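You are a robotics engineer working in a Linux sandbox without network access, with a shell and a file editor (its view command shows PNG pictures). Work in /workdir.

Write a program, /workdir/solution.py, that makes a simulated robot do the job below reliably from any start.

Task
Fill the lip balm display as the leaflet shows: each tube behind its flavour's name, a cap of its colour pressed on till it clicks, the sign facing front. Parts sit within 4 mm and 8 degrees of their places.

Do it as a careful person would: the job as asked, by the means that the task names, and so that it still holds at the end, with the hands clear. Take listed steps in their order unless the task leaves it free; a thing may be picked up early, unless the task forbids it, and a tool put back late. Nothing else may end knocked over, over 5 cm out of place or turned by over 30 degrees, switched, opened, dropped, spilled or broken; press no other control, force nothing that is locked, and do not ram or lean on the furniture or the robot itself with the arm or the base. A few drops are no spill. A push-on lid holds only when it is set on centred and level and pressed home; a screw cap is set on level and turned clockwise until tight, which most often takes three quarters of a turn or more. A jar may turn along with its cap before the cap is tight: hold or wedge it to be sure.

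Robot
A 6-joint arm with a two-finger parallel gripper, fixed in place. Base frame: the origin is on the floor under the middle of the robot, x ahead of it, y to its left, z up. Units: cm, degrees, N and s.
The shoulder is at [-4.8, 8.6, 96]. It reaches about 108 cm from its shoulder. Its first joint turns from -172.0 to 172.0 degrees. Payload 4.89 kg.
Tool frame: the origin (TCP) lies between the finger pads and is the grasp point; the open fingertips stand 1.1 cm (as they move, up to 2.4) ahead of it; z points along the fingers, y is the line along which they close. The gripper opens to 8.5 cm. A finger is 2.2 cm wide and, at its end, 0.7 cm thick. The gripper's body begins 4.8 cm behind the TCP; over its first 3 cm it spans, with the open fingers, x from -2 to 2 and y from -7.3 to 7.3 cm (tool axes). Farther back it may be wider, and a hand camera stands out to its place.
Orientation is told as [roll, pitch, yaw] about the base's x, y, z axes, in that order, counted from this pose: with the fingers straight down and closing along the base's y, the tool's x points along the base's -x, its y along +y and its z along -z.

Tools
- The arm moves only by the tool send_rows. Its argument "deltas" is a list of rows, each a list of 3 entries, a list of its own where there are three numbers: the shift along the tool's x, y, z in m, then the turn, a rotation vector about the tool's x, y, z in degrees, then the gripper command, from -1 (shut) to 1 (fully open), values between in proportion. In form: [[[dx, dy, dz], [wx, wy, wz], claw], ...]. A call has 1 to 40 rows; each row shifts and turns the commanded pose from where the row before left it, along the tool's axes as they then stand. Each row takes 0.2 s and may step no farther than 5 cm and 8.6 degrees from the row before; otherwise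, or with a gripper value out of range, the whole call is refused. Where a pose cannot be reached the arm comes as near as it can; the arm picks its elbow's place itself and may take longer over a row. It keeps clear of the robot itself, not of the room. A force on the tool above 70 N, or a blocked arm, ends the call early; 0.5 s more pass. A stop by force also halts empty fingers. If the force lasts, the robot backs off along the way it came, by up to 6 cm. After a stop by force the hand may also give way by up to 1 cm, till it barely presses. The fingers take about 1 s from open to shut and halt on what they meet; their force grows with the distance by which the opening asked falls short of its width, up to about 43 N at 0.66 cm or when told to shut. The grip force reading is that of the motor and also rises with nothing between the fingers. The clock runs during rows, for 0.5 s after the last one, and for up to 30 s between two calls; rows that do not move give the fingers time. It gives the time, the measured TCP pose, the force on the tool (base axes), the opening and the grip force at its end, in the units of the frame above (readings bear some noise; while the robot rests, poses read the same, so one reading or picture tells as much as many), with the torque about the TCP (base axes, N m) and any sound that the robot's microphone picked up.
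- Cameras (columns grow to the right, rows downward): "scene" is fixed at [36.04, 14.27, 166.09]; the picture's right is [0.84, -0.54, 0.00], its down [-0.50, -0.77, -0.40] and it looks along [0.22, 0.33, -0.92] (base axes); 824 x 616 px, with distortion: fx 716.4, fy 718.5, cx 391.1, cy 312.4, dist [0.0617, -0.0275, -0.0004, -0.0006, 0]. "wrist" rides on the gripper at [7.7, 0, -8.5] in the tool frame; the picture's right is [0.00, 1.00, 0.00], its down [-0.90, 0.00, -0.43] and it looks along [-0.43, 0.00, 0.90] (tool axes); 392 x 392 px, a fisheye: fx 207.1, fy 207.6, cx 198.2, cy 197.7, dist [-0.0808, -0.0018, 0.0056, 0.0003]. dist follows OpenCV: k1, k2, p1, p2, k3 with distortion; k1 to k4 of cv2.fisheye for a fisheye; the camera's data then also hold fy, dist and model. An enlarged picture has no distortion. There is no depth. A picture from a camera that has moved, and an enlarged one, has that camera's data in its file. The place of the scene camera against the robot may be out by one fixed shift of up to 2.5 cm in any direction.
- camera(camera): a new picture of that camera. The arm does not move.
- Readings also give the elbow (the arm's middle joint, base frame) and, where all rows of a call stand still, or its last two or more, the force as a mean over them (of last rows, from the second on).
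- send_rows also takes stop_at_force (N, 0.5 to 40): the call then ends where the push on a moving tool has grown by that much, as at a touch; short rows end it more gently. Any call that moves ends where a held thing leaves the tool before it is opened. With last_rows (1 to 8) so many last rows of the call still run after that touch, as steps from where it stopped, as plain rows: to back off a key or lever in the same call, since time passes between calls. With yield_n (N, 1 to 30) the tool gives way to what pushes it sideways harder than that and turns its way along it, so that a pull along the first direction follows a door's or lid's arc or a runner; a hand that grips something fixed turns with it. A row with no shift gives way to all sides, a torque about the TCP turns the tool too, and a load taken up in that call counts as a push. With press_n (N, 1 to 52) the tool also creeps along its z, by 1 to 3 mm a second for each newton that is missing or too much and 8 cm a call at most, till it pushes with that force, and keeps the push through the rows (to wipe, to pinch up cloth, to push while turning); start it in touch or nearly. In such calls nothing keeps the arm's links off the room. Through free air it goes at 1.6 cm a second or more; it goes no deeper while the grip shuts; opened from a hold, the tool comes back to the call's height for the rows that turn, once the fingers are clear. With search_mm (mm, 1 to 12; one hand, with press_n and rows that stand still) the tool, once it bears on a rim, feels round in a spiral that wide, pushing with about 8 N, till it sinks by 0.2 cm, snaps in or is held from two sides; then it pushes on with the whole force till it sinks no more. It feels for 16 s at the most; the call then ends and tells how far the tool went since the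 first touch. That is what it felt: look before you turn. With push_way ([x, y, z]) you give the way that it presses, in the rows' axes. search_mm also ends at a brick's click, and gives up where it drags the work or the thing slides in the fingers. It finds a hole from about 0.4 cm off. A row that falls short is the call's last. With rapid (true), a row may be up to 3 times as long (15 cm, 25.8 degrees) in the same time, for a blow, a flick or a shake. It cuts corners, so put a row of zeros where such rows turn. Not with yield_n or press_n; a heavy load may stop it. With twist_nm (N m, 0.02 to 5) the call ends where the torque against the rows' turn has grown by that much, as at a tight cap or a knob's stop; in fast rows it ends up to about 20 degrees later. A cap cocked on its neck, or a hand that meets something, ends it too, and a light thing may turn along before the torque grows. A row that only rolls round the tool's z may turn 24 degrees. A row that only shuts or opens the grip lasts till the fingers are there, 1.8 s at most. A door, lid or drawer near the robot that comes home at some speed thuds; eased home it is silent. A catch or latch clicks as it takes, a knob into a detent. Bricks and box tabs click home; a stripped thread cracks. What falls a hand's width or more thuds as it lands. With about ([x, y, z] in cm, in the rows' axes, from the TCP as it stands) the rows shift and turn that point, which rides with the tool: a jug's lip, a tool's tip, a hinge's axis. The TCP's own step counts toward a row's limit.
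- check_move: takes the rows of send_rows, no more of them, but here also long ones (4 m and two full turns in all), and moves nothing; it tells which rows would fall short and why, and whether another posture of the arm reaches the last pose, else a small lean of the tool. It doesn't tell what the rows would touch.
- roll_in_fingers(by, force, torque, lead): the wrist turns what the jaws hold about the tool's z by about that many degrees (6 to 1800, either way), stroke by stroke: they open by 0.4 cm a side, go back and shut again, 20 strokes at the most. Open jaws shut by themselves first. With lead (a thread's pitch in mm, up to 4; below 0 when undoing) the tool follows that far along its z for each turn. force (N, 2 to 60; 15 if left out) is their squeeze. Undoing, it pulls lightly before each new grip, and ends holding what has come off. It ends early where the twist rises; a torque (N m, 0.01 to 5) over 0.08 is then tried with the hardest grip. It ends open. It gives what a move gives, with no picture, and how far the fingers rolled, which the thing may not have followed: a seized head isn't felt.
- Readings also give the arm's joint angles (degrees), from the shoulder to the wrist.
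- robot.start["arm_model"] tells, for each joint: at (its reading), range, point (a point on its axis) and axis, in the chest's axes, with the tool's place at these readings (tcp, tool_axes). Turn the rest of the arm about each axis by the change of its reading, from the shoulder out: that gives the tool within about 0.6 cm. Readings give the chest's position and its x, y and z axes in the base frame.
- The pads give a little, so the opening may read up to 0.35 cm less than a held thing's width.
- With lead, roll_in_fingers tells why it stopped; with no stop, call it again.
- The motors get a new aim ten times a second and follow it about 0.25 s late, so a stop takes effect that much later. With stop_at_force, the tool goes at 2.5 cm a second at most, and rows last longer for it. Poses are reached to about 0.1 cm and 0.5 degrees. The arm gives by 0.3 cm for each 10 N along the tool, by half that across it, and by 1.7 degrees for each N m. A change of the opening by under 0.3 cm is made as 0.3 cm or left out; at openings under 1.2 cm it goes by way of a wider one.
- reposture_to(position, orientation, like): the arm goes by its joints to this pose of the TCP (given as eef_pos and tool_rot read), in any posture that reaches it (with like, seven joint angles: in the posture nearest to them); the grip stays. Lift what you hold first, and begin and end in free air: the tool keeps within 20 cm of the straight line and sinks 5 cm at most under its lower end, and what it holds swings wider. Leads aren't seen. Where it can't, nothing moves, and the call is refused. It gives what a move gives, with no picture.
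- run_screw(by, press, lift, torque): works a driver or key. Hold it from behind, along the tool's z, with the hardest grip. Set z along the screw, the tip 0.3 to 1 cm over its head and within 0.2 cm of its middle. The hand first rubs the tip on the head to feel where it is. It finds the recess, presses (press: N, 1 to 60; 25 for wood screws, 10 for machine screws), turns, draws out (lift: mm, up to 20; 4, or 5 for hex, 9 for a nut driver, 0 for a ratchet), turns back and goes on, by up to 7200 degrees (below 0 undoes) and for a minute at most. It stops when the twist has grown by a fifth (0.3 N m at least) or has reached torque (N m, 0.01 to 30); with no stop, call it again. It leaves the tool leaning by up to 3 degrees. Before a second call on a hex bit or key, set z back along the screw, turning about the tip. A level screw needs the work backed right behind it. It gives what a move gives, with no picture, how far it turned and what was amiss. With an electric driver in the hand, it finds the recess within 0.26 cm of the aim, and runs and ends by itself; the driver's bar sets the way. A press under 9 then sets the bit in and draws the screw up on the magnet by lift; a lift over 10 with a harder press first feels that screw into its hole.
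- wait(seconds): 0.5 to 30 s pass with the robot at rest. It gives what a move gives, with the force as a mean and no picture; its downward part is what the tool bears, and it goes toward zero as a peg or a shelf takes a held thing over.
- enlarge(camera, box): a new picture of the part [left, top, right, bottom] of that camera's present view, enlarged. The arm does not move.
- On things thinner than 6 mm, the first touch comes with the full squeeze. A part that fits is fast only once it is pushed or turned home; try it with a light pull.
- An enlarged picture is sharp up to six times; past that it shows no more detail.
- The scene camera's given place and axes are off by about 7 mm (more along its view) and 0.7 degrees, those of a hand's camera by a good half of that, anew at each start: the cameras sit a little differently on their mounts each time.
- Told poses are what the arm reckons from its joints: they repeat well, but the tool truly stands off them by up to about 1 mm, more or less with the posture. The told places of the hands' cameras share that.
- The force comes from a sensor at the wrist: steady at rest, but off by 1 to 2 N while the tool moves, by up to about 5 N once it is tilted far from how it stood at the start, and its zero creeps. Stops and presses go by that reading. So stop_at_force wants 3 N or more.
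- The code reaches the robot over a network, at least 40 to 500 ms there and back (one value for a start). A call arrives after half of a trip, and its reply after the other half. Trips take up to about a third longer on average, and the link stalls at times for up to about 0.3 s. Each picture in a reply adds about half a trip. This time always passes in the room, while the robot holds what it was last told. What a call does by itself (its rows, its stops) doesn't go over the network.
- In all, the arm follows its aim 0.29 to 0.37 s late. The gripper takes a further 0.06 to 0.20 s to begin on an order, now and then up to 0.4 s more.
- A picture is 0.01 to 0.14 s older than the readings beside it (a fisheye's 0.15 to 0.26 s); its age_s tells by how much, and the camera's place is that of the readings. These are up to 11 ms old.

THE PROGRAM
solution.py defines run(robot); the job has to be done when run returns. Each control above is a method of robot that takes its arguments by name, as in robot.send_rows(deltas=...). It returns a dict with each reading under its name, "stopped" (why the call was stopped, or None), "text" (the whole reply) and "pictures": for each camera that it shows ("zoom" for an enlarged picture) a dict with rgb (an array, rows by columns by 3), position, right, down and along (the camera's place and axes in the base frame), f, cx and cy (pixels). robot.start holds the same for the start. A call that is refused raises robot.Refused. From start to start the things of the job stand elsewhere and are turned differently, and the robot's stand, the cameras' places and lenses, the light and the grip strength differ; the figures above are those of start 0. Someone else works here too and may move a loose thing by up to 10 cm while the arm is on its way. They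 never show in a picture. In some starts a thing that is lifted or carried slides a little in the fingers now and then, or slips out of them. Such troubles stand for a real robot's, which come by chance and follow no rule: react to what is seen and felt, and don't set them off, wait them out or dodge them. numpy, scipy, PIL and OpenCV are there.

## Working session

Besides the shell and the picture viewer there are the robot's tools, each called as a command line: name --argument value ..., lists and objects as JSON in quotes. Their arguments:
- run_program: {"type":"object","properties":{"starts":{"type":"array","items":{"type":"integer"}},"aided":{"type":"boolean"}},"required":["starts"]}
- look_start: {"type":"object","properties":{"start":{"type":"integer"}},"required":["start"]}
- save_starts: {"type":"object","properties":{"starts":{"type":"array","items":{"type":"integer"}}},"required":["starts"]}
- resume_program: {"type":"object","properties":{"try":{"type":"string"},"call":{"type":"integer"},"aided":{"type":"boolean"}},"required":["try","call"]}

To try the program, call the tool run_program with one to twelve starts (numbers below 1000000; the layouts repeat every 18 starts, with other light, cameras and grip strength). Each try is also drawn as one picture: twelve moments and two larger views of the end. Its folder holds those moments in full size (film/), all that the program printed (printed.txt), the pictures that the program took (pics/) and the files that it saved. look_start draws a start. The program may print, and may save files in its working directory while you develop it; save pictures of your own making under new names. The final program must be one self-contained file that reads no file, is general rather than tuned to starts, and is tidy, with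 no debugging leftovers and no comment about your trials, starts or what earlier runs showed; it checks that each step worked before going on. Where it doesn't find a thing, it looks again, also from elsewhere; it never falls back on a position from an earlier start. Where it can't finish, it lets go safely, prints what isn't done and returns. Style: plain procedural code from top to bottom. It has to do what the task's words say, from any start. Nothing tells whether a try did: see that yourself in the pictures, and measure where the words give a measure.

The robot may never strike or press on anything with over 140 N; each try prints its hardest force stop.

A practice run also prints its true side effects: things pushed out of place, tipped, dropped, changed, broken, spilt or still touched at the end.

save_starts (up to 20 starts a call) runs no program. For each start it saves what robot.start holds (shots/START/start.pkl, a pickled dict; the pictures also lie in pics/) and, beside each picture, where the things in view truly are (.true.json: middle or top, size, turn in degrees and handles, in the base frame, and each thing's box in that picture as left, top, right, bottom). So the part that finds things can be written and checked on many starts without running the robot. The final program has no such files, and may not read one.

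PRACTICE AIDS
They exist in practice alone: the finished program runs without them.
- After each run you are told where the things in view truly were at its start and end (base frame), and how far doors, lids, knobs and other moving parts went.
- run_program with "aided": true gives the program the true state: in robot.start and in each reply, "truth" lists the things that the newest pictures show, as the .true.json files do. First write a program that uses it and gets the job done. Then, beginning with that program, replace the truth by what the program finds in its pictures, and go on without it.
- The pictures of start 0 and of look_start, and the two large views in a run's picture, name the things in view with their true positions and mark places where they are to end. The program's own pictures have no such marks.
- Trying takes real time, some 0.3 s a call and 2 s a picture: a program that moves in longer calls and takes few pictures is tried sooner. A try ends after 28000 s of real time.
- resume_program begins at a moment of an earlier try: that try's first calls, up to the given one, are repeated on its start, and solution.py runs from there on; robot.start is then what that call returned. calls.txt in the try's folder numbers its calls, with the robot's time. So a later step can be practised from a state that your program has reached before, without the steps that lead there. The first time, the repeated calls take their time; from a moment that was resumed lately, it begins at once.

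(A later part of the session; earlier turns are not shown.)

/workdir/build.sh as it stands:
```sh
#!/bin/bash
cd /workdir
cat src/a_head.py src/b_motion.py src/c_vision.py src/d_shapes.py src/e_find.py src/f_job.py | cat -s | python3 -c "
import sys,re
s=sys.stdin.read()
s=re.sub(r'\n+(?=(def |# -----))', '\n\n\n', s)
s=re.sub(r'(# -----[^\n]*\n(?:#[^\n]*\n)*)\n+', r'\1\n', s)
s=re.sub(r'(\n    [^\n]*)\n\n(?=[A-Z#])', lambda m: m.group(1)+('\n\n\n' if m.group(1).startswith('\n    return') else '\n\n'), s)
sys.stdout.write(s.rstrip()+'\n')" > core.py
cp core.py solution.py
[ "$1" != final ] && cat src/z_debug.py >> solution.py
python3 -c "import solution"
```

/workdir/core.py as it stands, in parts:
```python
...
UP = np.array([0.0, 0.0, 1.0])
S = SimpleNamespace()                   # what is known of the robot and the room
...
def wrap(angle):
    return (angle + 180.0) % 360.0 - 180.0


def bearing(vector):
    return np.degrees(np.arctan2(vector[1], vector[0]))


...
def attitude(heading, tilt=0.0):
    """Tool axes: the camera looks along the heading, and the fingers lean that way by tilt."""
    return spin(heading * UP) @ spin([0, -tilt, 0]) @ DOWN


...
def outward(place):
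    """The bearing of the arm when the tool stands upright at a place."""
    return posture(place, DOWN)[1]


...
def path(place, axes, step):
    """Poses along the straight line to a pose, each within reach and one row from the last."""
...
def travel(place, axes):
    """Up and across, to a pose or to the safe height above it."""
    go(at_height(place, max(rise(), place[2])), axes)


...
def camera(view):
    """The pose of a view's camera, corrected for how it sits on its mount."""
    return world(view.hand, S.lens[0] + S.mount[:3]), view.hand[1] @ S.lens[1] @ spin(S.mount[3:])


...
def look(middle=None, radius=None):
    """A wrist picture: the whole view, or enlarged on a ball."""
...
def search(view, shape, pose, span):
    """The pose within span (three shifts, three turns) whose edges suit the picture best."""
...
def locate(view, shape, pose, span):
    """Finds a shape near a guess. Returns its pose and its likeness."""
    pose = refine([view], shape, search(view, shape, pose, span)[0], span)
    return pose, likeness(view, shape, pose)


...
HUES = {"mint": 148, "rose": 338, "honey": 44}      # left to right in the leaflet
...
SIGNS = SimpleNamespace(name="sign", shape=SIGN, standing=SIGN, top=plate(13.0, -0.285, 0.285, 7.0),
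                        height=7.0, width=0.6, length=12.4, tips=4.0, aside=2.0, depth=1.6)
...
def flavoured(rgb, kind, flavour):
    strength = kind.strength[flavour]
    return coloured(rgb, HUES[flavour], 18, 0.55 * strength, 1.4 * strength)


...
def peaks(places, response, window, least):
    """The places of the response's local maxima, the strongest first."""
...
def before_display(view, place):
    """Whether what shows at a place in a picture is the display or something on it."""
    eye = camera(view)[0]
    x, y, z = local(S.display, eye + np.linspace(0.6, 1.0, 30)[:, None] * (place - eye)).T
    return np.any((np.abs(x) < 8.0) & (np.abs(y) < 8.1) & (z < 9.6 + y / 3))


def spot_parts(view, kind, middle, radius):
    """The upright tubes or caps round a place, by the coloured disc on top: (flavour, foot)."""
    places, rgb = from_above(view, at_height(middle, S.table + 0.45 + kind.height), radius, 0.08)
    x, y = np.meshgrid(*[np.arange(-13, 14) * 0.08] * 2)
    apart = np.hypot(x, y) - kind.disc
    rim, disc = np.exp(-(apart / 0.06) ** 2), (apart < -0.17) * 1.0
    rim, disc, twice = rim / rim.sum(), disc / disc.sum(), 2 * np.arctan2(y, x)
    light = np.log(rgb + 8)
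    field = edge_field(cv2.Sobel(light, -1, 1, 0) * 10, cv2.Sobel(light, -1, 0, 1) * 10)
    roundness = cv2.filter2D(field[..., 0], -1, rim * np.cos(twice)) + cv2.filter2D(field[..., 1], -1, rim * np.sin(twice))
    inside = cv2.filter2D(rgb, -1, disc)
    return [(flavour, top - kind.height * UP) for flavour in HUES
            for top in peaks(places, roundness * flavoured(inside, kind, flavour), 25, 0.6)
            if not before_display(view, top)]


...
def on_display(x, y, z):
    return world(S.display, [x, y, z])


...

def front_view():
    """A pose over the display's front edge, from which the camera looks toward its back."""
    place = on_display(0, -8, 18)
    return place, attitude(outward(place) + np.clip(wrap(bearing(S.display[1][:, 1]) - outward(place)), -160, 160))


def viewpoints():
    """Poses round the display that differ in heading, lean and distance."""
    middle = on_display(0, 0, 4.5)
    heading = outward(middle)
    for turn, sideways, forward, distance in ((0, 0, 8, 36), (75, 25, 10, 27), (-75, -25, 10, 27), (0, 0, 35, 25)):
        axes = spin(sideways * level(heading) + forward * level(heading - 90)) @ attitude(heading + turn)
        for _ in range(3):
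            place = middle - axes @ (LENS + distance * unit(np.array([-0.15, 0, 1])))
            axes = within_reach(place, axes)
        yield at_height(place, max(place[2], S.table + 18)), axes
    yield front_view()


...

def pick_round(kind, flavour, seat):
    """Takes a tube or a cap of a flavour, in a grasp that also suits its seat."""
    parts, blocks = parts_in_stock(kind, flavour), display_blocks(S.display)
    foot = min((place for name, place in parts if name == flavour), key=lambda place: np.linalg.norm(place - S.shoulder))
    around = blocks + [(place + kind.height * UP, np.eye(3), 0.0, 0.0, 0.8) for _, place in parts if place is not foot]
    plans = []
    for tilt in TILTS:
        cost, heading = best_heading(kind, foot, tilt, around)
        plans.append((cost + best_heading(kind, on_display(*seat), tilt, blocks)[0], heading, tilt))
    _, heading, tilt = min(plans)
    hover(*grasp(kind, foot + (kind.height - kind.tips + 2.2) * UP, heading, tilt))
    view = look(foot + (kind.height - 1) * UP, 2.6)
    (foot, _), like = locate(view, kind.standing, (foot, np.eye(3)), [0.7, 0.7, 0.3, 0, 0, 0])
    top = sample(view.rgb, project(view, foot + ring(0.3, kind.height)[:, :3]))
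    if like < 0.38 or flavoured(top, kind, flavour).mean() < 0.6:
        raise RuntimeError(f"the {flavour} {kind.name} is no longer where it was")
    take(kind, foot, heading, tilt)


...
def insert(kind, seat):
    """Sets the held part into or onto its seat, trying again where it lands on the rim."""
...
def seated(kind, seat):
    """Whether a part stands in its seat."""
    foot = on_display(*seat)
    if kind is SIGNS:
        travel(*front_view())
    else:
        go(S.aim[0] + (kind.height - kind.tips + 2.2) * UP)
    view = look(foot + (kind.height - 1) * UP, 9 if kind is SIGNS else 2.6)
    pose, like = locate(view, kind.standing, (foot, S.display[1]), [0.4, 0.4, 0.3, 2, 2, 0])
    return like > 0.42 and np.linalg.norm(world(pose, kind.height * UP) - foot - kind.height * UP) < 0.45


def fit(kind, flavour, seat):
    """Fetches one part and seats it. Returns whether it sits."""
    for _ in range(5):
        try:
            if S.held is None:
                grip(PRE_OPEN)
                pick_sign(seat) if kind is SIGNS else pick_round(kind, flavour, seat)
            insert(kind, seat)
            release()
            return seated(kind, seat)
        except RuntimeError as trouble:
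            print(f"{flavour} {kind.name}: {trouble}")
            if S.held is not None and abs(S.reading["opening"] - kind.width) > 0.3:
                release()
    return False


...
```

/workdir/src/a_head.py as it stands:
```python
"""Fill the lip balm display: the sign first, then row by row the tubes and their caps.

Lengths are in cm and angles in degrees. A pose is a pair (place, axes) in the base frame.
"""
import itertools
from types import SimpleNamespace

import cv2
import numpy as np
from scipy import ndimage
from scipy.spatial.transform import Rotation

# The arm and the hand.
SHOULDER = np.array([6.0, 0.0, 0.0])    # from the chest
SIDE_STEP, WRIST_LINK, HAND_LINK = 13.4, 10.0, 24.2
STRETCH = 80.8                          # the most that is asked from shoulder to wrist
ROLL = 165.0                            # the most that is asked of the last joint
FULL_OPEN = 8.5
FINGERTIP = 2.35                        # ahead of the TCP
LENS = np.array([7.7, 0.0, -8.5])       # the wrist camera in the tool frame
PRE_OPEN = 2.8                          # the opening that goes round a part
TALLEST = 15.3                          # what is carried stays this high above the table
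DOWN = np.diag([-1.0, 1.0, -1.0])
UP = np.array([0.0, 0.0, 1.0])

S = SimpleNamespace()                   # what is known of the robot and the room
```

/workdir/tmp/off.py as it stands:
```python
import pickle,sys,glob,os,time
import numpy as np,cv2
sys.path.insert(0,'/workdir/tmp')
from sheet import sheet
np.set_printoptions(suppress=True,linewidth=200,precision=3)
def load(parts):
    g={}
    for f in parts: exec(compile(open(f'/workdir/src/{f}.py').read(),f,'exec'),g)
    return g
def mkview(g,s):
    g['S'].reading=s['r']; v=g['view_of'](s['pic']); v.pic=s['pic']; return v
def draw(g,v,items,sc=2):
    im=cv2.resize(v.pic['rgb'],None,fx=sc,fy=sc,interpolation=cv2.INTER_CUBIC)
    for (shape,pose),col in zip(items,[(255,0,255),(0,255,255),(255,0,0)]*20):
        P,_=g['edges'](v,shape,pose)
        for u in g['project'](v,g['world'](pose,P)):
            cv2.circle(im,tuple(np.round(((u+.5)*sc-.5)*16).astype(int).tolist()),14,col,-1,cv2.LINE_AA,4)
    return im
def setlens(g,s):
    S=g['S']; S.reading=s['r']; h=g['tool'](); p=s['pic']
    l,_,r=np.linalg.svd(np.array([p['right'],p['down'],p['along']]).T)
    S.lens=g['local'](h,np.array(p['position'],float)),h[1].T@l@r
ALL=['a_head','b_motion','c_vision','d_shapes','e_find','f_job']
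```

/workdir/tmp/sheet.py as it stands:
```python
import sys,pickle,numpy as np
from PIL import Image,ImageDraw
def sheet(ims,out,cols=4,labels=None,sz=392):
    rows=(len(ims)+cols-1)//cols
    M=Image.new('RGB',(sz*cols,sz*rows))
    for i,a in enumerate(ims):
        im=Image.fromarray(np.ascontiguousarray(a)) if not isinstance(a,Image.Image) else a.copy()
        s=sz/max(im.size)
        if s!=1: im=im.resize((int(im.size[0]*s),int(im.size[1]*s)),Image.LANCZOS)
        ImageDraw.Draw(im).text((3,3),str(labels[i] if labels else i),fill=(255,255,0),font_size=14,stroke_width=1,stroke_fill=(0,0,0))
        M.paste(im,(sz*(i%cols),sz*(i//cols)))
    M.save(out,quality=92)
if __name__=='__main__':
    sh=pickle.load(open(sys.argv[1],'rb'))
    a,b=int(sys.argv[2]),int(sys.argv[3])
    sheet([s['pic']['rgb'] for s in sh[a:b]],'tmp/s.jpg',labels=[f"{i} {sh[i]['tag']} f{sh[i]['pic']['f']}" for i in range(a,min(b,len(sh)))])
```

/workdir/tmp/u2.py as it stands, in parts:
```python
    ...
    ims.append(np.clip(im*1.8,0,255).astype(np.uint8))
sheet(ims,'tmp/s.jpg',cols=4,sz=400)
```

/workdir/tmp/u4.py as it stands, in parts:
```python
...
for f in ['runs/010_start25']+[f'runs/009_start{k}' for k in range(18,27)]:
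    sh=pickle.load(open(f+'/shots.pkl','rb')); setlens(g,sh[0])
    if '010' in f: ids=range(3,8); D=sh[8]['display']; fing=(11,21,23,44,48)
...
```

run_program --starts '[25,18,20,22]' --aided true

```text
start 25: the program ran to its end; ended at 844 s after 503 calls; force stops 0; side effects: none; picture: runs/012_start25/film.png
truly, at the start (base frame, cm): lip balm display middle [66.2, 39.9, 78.2], turned -77.0 degrees; mint lip balm middle [54.4, 60.0, 77.6], turned -69.0 degrees; mint lip balm middle [51.8, 54.1, 77.6], turned -19.0 degrees; mint lip balm middle [57.1, 65.9, 77.6], turned 31.0 degrees; rose lip balm middle [48.5, 62.7, 77.6], turned -69.0 degrees; rose lip balm middle [56.1, 55.7, 77.6], turned -19.0 degrees; rose lip balm middle [58.7, 61.6, 77.6], turned 31.0 degrees; honey lip balm middle [50.1, 58.4, 77.6], turned -69.0 degrees; honey lip balm middle [52.8, 64.3, 77.6], turned -19.0 degrees; honey lip balm middle [60.4, 57.3, 77.6], turned 31.0 degrees; display sign middle [70.0, 17.1, 78.0], turned -115.0 degrees; green cap middle [49.0, 16.2, 75.3], turned -97.0 degrees; green cap middle [54.1, 23.9, 75.3], turned -97.0 degrees; green cap middle [57.7, 19.3, 75.3], turned -97.0 degrees; pink cap middle [49.5, 20.3, 75.3], turned -97.0 degrees; pink cap middle [58.2, 23.4, 75.3], turned -97.0 degrees
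truly, at the end (base frame, cm): lip balm display middle [66.2, 39.9, 78.2], turned -77.0 degrees; mint lip balm middle [63.7, 44.5, 79.7], turned -87.0 degrees; mint lip balm middle [68.0, 45.5, 80.9], turned -35.0 degrees; mint lip balm middle [59.4, 43.5, 78.5], turned 12.0 degrees; rose lip balm middle [64.8, 39.6, 79.7], turned -102.0 degrees; rose lip balm middle [69.1, 40.5, 80.9], turned -35.0 degrees; rose lip balm middle [60.4, 38.7, 78.5], turned -3.0 degrees; honey lip balm middle [70.2, 35.7, 80.9], turned -86.0 degrees; honey lip balm middle [61.5, 33.7, 78.5], turned -50.0 degrees; honey lip balm middle [65.9, 34.7, 79.7], turned 16.0 degrees; display sign middle [72.7, 41.4, 84.4], turned -78.0 degrees; green cap middle [68.0, 45.5, 83.6], turned -41.0 degrees; green cap middle [63.7, 44.5, 82.4], turned -32.0 degrees; green cap middle [59.4, 43.5, 81.2], turned -120.0 degrees; pink cap middle [69.1, 40.5, 83.6], turned -53.0 degrees; pink cap middle [60.4, 38.7, 81.2], turned -83.0 degrees
real 404 cpu 48

start 18: the program ran to its end; ended at 77 s after 44 calls; force stops 0; side effects: none; picture: runs/012_start18/film.png
truly, at the start (base frame, cm): lip balm display middle [65.9, 40.5, 78.2], turned -64.0 degrees; mint lip balm middle [61.0, 61.4, 77.6], turned -81.0 degrees; mint lip balm middle [57.2, 56.1, 77.6], turned -31.0 degrees; mint lip balm middle [64.8, 66.7, 77.6], turned 19.0 degrees; rose lip balm middle [55.7, 65.2, 77.6], turned -81.0 degrees; rose lip balm middle [61.7, 56.9, 77.6], turned -31.0 degrees; rose lip balm middle [65.5, 62.2, 77.6], turned 19.0 degrees; honey lip balm middle [56.4, 60.7, 77.6], turned -81.0 degrees; honey lip balm middle [60.2, 66.0, 77.6], turned -31.0 degrees; honey lip balm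 middle [66.3, 57.6, 77.6], turned 19.0 degrees; display sign middle [74.5, 18.4, 78.0], turned -99.0 degrees; green cap middle [53.2, 15.7, 75.3], turned -102.0 degrees; green cap middle [59.0, 22.9, 75.3], turned -102.0 degrees; green cap middle [62.1, 18.0, 75.3], turned -102.0 degrees; pink cap middle [54.0, 19.7, 75.3], turned -102.0 degrees; pink cap middle [63.0, 22.0, 75.3], turned -102.0 degrees
truly, at the end (base frame, cm): lip balm display middle [65.9, 40.5, 78.2], turned -64.0 degrees; mint lip balm middle [61.0, 61.4, 77.6], turned -81.0 degrees; mint lip balm middle [57.2, 56.1, 77.6], turned -31.0 degrees; mint lip balm middle [64.8, 66.7, 77.6], turned 19.0 degrees; rose lip balm middle [55.7, 65.2, 77.6], turned -81.0 degrees; rose lip balm middle [61.7, 56.9, 77.6], turned -31.0 degrees; rose lip balm middle [65.5, 62.2, 77.6], turned 19.0 degrees; honey lip balm middle [56.4, 60.7, 77.6], turned -81.0 degrees; honey lip balm middle [60.2, 66.0, 77.6], turned -31.0 degrees; honey lip balm middle [66.3, 57.6, 77.6], turned 19.0 degrees; display sign middle [71.7, 43.5, 84.4], turned -64.0 degrees; green cap middle [53.2, 15.7, 75.3], turned -102.0 degrees; green cap middle [59.0, 22.9, 75.3], turned -102.0 degrees; green cap middle [62.1, 18.0, 75.3], turned -102.0 degrees; pink cap middle [54.0, 19.7, 75.3], turned -102.0 degrees; pink cap middle [63.0, 22.0, 75.3], turned -102.0 degrees
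not seated sign [0.  6.6 6.9]
real 34 cpu 7

start 20: the program ran to its end; ended at 79 s after 45 calls; force stops 0; side effects: none; picture: runs/012_start20/film.png
truly, at the start (base frame, cm): lip balm display middle [70.6, 35.4, 78.2], turned -104.0 degrees; mint lip balm middle [70.1, 55.6, 77.6], turned -106.0 degrees; mint lip balm middle [64.4, 52.5, 77.6], turned -56.0 degrees; mint lip balm middle [75.8, 58.7, 77.6], turned -6.0 degrees; rose lip balm middle [67.0, 61.3, 77.6], turned -106.0 degrees; rose lip balm middle [68.8, 51.2, 77.6], turned -56.0 degrees; rose lip balm middle [74.5, 54.3, 77.6], turned -6.0 degrees; honey lip balm middle [65.7, 56.9, 77.6], turned -106.0 degrees; honey lip balm middle [71.4, 60.0, 77.6], turned -56.0 degrees; honey lip balm middle [73.2, 49.9, 77.6], turned -6.0 degrees; display sign middle [76.6, 15.1, 78.0], turned -121.0 degrees; green cap middle [53.5, 8.5, 75.3], turned -72.0 degrees; green cap middle [55.0, 17.6, 75.3], turned -72.0 degrees; green cap middle [60.2, 14.9, 75.3], turned -72.0 degrees; pink cap middle [52.3, 12.4, 75.3], turned -72.0 degrees; pink cap middle [58.9, 18.9, 75.3], turned -72.0 degrees
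truly, at the end (base frame, cm): lip balm display middle [70.6, 35.4, 78.2], turned -104.0 degrees; mint lip balm middle [70.1, 55.6, 77.6], turned -106.0 degrees; mint lip balm middle [64.4, 52.5, 77.6], turned -56.0 degrees; mint lip balm middle [75.8, 58.7, 77.6], turned -6.0 degrees; rose lip balm middle [67.0, 61.3, 77.6], turned -106.0 degrees; rose lip balm middle [68.8, 51.2, 77.6], turned -56.0 degrees; rose lip balm middle [74.5, 54.3, 77.6], turned -6.0 degrees; honey lip balm middle [65.7, 56.9, 77.6], turned -106.0 degrees; honey lip balm middle [71.4, 60.0, 77.6], turned -56.0 degrees; honey lip balm middle [73.2, 49.9, 77.6], turned -6.0 degrees; display sign middle [77.1, 33.8, 84.4], turned -104.0 degrees; green cap middle [53.5, 8.5, 75.3], turned -72.0 degrees; green cap middle [55.0, 17.6, 75.3], turned -72.0 degrees; green cap middle [60.2, 14.9, 75.3], turned -72.0 degrees; pink cap middle [52.3, 12.4, 75.3], turned -72.0 degrees; pink cap middle [58.9, 18.9, 75.3], turned -72.0 degrees
not seated sign [0.  6.6 6.9]
real 36 cpu 8

start 22: the program ran to its end; ended at 461 s after 269 calls; force stops 0; side effects: none; picture: runs/012_start22/film.png
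truly, at the start (base frame, cm): lip balm display middle [76.1, 49.5, 78.2], turned -83.0 degrees; mint lip balm middle [67.3, 67.5, 77.6], turned -92.0 degrees; mint lip balm middle [62.6, 63.1, 77.6], turned -42.0 degrees; mint lip balm middle [72.1, 72.0, 77.6], turned 8.0 degrees; rose lip balm middle [62.9, 72.3, 77.6], turned -92.0 degrees; rose lip balm middle [67.2, 62.9, 77.6], turned -42.0 degrees; rose lip balm middle [71.9, 67.4, 77.6], turned 8.0 degrees; honey lip balm middle [62.7, 67.7, 77.6], turned -92.0 degrees; honey lip balm middle [67.5, 72.1, 77.6], turned -42.0 degrees; honey lip balm middle [71.8, 62.8, 77.6], turned 8.0 degrees; display sign middle [77.9, 30.4, 78.0], turned -106.0 degrees; green cap middle [54.6, 24.9, 75.3], turned -82.0 degrees; green cap middle [57.6, 33.7, 75.3], turned -82.0 degrees; green cap middle [62.2, 30.1, 75.3], turned -82.0 degrees; pink cap middle [54.0, 29.0, 75.3], turned -82.0 degrees; pink cap middle [61.7, 34.2, 75.3], turned -82.0 degrees
truly, at the end (base frame, cm): lip balm display middle [76.1, 49.5, 78.2], turned -83.0 degrees; mint lip balm middle [74.0, 54.3, 79.7], turned 179.0 degrees; mint lip balm middle [78.4, 54.8, 80.9], turned -71.0 degrees; mint lip balm middle [72.1, 72.0, 77.6], turned 8.0 degrees; rose lip balm middle [62.9, 72.3, 77.6], turned -92.0 degrees; rose lip balm middle [79.0, 49.8, 80.9], turned -71.0 degrees; rose lip balm middle [71.9, 67.4, 77.6], turned 8.0 degrees; honey lip balm middle [79.6, 44.9, 80.9], turned -168.0 degrees; honey lip balm middle [67.5, 72.1, 77.6], turned -42.0 degrees; honey lip balm middle [71.8, 62.8, 77.6], turned 8.0 degrees; display sign middle [82.6, 50.1, 84.4], turned -83.0 degrees; green cap middle [78.4, 54.8, 83.6], turned -127.0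 degrees; green cap middle [57.6, 33.7, 75.3], turned -82.0 degrees; green cap middle [62.2, 30.1, 75.3], turned -82.0 degrees; pink cap middle [79.0, 49.8, 83.6], turned -127.0 degrees; pink cap middle [61.7, 34.2, 75.3], turned -82.0 degrees
rose tube: the rose tube is no longer where it was
rose tube: the rose tube is no longer where it was
rose tube: the rose tube is no longer where it was
rose tube: the rose tube is no longer where it was
rose tube: the rose tube is no longer where it was
not seated tube [ 0.  -1.5  2.6]
real 189 cpu 20
```

```bash
cd /workdir; grep -h "seated SIGN\|mount" runs/012_*/log.txt; tail -16 runs/012_start22/log.txt | cut -c1-170; grep -h "sink\|entry \[\|entry (" runs/012_start25/log.txt | grep -v " 8 False" | cut -c1-150 | head -60
```

```text
27   mount [0.36, 0.13, 0.36, -0.15, -0.18, 0.16]
76   #15 seated SIGN like 0.94 at [71.66, 43.21, 81.01] d [0.22, -0.16, 0.16] rot [1.9, 0.2, 0.0]
28   mount [-0.57, -0.27, 0.19, -0.08, 0.01, -0.23]
79   #15 seated SIGN like 0.88 at [77.42, 33.95, 80.56] d [-0.24, 0.43, -0.28] rot [0.3, -0.0, -0.0]
29   mount [0.26, -0.24, -0.02, 0.34, 0.15, -0.41]
76   #15 seated SIGN like 0.97 at [82.79, 50.55, 80.88] d [-0.25, 0.17, 0.01] rot [2.1, 0.1, 0.0]
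26   mount [-0.47, 0.24, 0.35, -0.0, -0.18, -0.31]
71   #15 seated SIGN like 0.95 at [72.78, 41.34, 80.78] d [0.01, 0.18, 0.09] rot [2.1, -0.1, -0.0]
415   #68 pick_round TUBE_HEAD like 0.34 at [62.66, 70.77, 74.3] d [-0.14, 0.64, -0.13] rot [0.0, 0.0, 0.0]
415 PRINT rose tube: the rose tube is no longer where it was
422   #69 parts m(70,70) r(72,67) r(63,72) r(63,70) h(67,72) h(72,63)
426   #70 pick_round TUBE_HEAD like 0.32 at [62.68, 70.74, 74.36] d [-0.12, 0.6, -0.07] rot [0.0, 0.0, 0.0]
426 PRINT rose tube: the rose tube is no longer where it was
432   #71 parts m(70,70) r(72,67) r(63,70) r(63,72) h(67,72) h(72,63)
437   #72 pick_round TUBE_HEAD like 0.34 at [62.69, 70.9, 74.03] d [-0.12, 0.68, -0.4] rot [0.0, 0.0, 0.0]
437 PRINT rose tube: the rose tube is no longer where it was
443   #73 parts r(72,67) r(63,72) r(63,70) h(67,72) h(72,63) h(67,70)
448   #74 pick_round TUBE_HEAD like 0.36 at [63.01, 70.75, 74.26] d [0.2, 0.61, -0.17] rot [0.0, 0.0, 0.0]
448 PRINT rose tube: the rose tube is no longer where it was
455   #75 parts m(70,70) r(72,67) r(63,72) r(63,70) h(67,72) h(72,63) h(67,70)
460   #76 pick_round TUBE_HEAD like 0.34 at [63.03, 70.59, 74.64] d [0.23, 0.46, 0.21] rot [0.0, 0.0, 0.0]
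460 PRINT rose tube: the rose tube is no longer where it was
460   -> False
460 PRINT not seated tube [0.0, -1.5, 2.6]
55   entry ([72.6, 41.31, 82.29], [0.0, -0.0, 1.6]) [('display sign', [-2.0, -0.0, 2.6], 0)]
64   sink 2.3 4 True z 86.96 foot [72.68, 41.32, 80.65] F [-0.3, -0.1, 0.8] open 0.6 
101   entry ([67.97, 45.41, 79.58], [-0.03, 0.07, 2.0]) 
112   sink 2.7 4 True z 83.22 foot [67.98, 45.42, 77.7] F [-0.5, 0.0, 1.2] open 1.48 
140   entry ([69.08, 40.54, 79.54], [0.0, 0.11, 1.98]) 
153   sink 2.7 4 True z 83.2 foot [69.1, 40.56, 77.64] F [0.0, 0.1, 1.1] open 1.48 
182   entry ([70.15, 35.65, 79.55], [0.0, 0.11, 1.98]) 
190   sink 2.7 4 True z 83.27 foot [70.12, 35.68, 77.71] F [-0.2, -0.7, 1.2] open 1.52 
224   entry ([68.0, 45.42, 83.87], [-0.05, 0.13, 1.34]) 
235   sink 2.0 4 True z 85.41 foot [68.02, 45.42, 82.64] F [-0.7, -0.1, 1.7] open 1.6 
239   sink 1.6 26 False z 84.91 foot [68.04, 45.46, 82.14] F [-0.5, -0.6, 20.8] open 1.56 snap
269   entry ([69.06, 40.54, 83.88], [-0.03, 0.07, 1.36]) 
278   sink 2.0 4 True z 85.46 foot [69.1, 40.59, 82.64] F [-0.4, 0.0, 1.9] open 1.56 
282   sink 1.6 26 False z 84.93 foot [69.15, 40.58, 82.11] F [-1.6, -0.4, 21.7] open 1.52 snap
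311   entry ([70.15, 35.67, 83.85], [-0.02, 0.11, 1.34]) 
317   sink 2.0 4 True z 85.39 foot [70.19, 35.7, 82.68] F [0.1, 0.3, 2.3] open 1.6 
321   sink 1.6 26 False z 84.71 foot [70.3, 35.69, 82.0] F [-1.6, 0.3, 19.6] open 1.56 snap
351   entry ([63.63, 44.46, 78.44], [-0.03, 0.03, 1.98]) 
360   sink 2.7 4 True z 81.93 foot [63.61, 44.52, 76.48] F [-0.2, -1.1, 1.4] open 1.52 
390   entry ([64.69, 39.6, 78.44], [-0.03, 0.02, 2.0]) 
408   sink 2.7 4 True z 82.05 foot [64.72, 39.62, 76.5] F [-0.6, -0.6, 0.7] open 1.52 
437   entry ([65.78, 34.72, 78.43], [-0.02, 0.01, 1.98]) 
448   sink 2.7 4 True z 81.99 foot [65.82, 34.75, 76.43] F [-0.1, -1.1, 1.5] open 1.52 
478   entry ([63.62, 44.46, 82.6], [-0.07, 0.03, 1.24]) 
485   sink 2.0 4 True z 84.25 foot [63.66, 44.47, 81.43] F [-0.7, -1.0, 2.6] open 1.6 
489   sink 1.6 26 False z 83.71 foot [63.77, 44.54, 80.89] F [-2.2, -1.4, 23.3] open 1.56 snap
519   entry ([64.73, 39.58, 82.66], [-0.0, 0.06, 1.38]) 
538   sink 2.0 4 True z 84.24 foot [64.69, 39.61, 81.4] F [-0.5, -1.0, 2.3] open 1.6 
542   sink 1.6 26 False z 83.52 foot [64.88, 39.66, 80.68] F [-2.1, -1.2, 19.4] open 1.56 snap
570   entry ([65.75, 34.69, 82.72], [-0.02, 0.02, 1.38]) 
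578   sink 2.0 4 True z 84.14 foot [65.77, 34.71, 81.38] F [-1.3, -1.5, 3.1] open 1.52 
582   sink 1.6 26 True z 84.0 foot [65.89, 34.71, 81.24] F [-0.3, -1.1, 2.4] open 1.52 snap
613   entry ([59.3, 43.5, 77.26], [-0.03, 0.05, 1.98]) 
622   sink 2.7 4 True z 80.78 foot [59.33, 43.47, 75.29] F [-0.9, -1.5, 1.4] open 1.52 
652   entry ([60.36, 38.61, 77.33], [-0.01, -0.01, 1.98]) 
663   sink 2.7 4 True z 80.91 foot [60.33, 38.66, 75.28] F [-0.6, -0.7, 1.5] open 1.48 
694   entry ([61.44, 33.75, 77.34], [-0.06, 0.03, 2.0]) 
706   sink 2.7 4 True z 80.76 foot [61.49, 33.77, 75.24] F [-0.2, -1.1, 1.8] open 1.52 
735   entry ([59.25, 43.46, 81.57], [-0.03, 0.05, 1.32]) 
743   sink 2.0 4 True z 83.02 foot [59.29, 43.46, 80.19] F [-0.6, -1.3, 2.7] open 1.6 
747   sink 1.6 26 False z 82.18 foot [59.44, 43.51, 79.35] F [-1.9, -1.1, 22.8] open 1.56 snap
776   entry ([60.31, 38.61, 81.54], [-0.09, -0.06, 1.36]) 
788   sink 2.0 4 True z 83.01 foot [60.35, 38.62, 80.22] F [-0.4, -0.7, 3.0] open 1.52 
792   sink 1.6 26 True z 82.81 foot [60.45, 38.66, 80.02] F [0.8, -0.5, 3.3] open 1.52 snap
821   entry ([61.43, 33.73, 81.55], [-0.04, -0.02, 1.38]) 
833   sink 2.0 4 True z 82.97 foot [61.44, 33.76, 80.21] F [-0.2, -1.5, 3.0] open 1.52 
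837   sink 1.6 26 True z 82.81 foot [61.5, 33.74, 80.05] F [1.0, -1.1, 3.6] open 1.52 snap
```

```bash
cd /workdir; cat > tmp/show.py <<'E'
import sys,pickle
sys.path.insert(0,'/workdir/tmp')
from off import *
g=load(ALL)
raw='raw' in sys.argv
ims=[];labs=[]
for a in sys.argv[1:]:
    if a=='raw': continue
    if not a.lstrip('-').isdigit():
        d=sorted(glob.glob('runs/'+a.replace(':','*_start')))[-1]
        sh=pickle.load(open(d+'/shots.pkl','rb')); setlens(g,sh[0]); name=a; continue
    i=int(a); s=sh[i]; g['S'].mount=s['mount']; v=mkview(g,s)
    ims.append(draw(g,v,[] if raw else [(g[f[0]] if isinstance(f[0],str) else f[0],f[1]) for f in s['fits'] if f[4][4]!=10]))
    labs.append(f"{name} #{i} {s['tag']}")
n=len(ims); cols=min(n,3) if n<=6 else 4
sheet(ims,'tmp/s.jpg',cols=cols,labels=labs,sz=440 if n<=6 else 360)
E
python3 tmp/show.py 012:18 -2 012:20 -2 012:22 -2 -3
```

```text
(no output)
```

View /workdir/tmp/s.jpg

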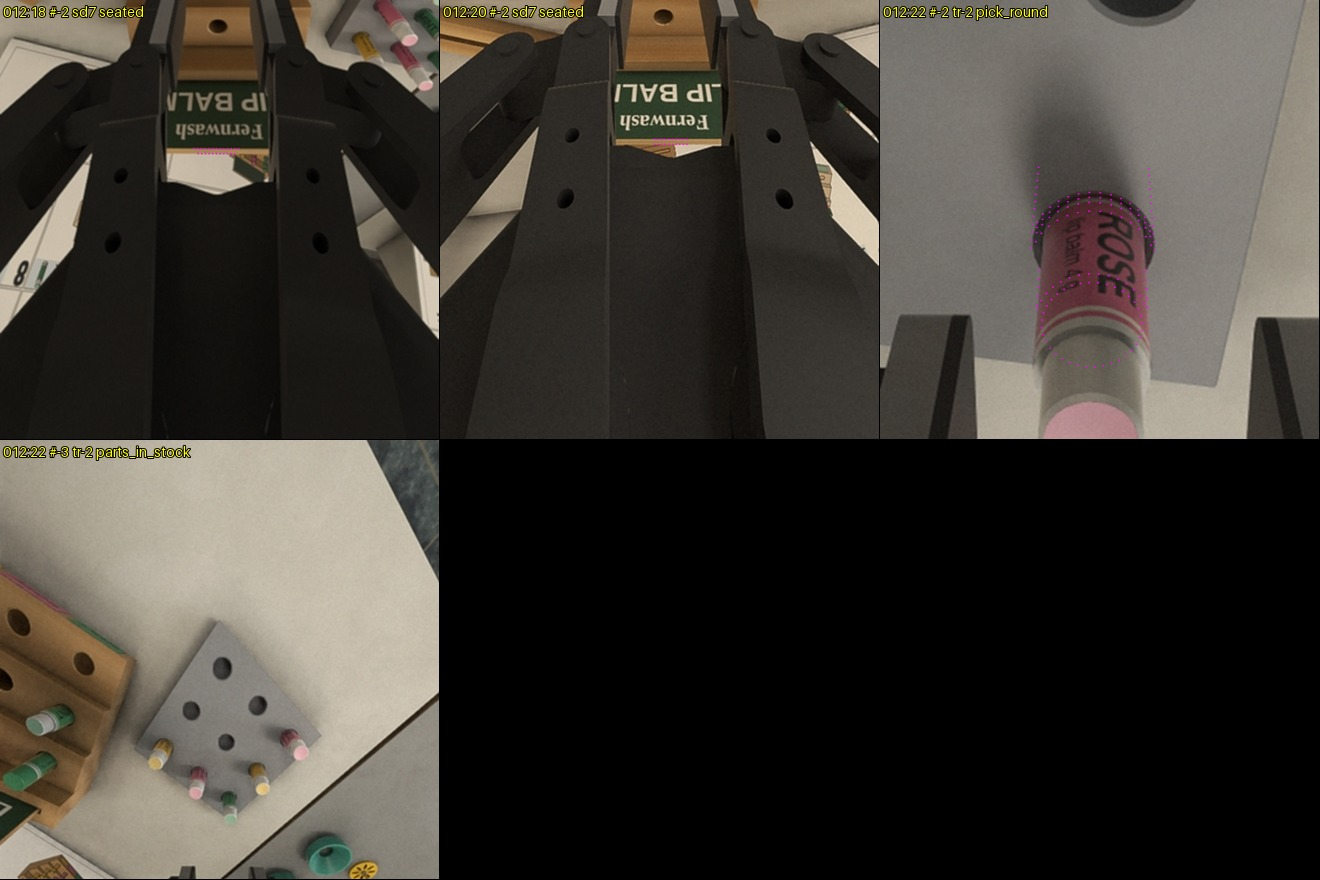

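```bash
cd /workdir; cat > tmp/ed.py <<'E'
def sub(f,a,b,n=1):
    f='/workdir/src/'+f+'.py'
    s=open(f).read(); assert a in s,(f,a); open(f,'w').write(s.replace(a,b) if n==0 else s.replace(a,b,n))
def redef(f,name,new):
    import re
    f='/workdir/src/'+f+'.py'
    s=open(f).read(); a=s.index('def '+name+'(')
    m=re.search(r'\n\n+(?=[^\s])',s[a:]); b=a+m.start() if m else len(s)
    open(f,'w').write(s[:a]+new.strip('\n')+s[b:]+('' if m else '\n'))
E
python3 - <<'E'
import sys; sys.path.insert(0,'tmp')
from ed import *
sub('e_find','''    return [(flavour, top - kind.height * UP) for flavour in HUES
            for top in peaks(places, roundness * flavoured(inside, kind, flavour), 25, 0.6)
            if not before_display(view, top)]''','''    found = [(flavour, top) for flavour in HUES
             for top in peaks(places, roundness * flavoured(inside, kind, flavour), 25, 0.6)]
    return [(flavour, top - kind.height * UP) for flavour, top in found if not before_display(view, top)
            and not any(on_side_of(view, top, other, kind) for _, other in found if other is not top)]''')
sub('e_find','''def spot_parts(''','''def on_side_of(view, place, top, kind):
    """Whether what shows at a place in a picture is the side of the part that has this top."""
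    ray = place - camera(view)[0]
    below = place + np.linspace(0, 0.75 * kind.height, 20)[:, None] * ray / -ray[2]
    return np.hypot(*(below - top).T[:2]).min() < 0.7


def spot_parts(''')
redef('f_job','front_view','''
def front_view(y, z):
    """A pose over the display, from which the camera looks toward its back."""
    place = on_display(0, y, z)
    return place, attitude(outward(place) + np.clip(wrap(bearing(S.display[1][:, 1]) - outward(place)), -160, 160))
''')
sub('f_job','    yield front_view()','    yield front_view(-8, 18)')
sub('f_job','travel(*front_view())','travel(*front_view(5, 25))')
sub('f_job','''    foot = min((place for name, place in parts if name == flavour), key=lambda place: np.linalg.norm(place - S.shoulder))
''','''    feet = sorted((place for name, place in parts if name == flavour), key=lambda place: np.linalg.norm(place - S.shoulder))
    foot = feet[attempt % len(feet)]
''')
sub('f_job','def pick_round(kind, flavour, seat):','def pick_round(kind, flavour, seat, attempt):')
sub('f_job','pick_round(kind, flavour, seat)\n','pick_round(kind, flavour, seat, attempt)\n')
sub('f_job','''    for _ in range(5):
        try:''','''    for attempt in range(6):
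        try:''')
sub('f_job','''    view = look(foot + (kind.height - 1) * UP, 9 if kind is SIGNS else 2.6)
    pose, like = locate(view, kind.standing, (foot, S.display[1]), [0.4, 0.4, 0.3, 2, 2, 0])''','''    view = look(foot + (kind.height - 1) * UP, 9 if kind is SIGNS else 2.6)
    pose, like = locate(view, kind.standing, (foot, S.display[1]), [0.4, 0.4, 0.3, 1, 1, 2 * (kind is SIGNS)])''')
E
./build.sh
```

```text
(no output)
```

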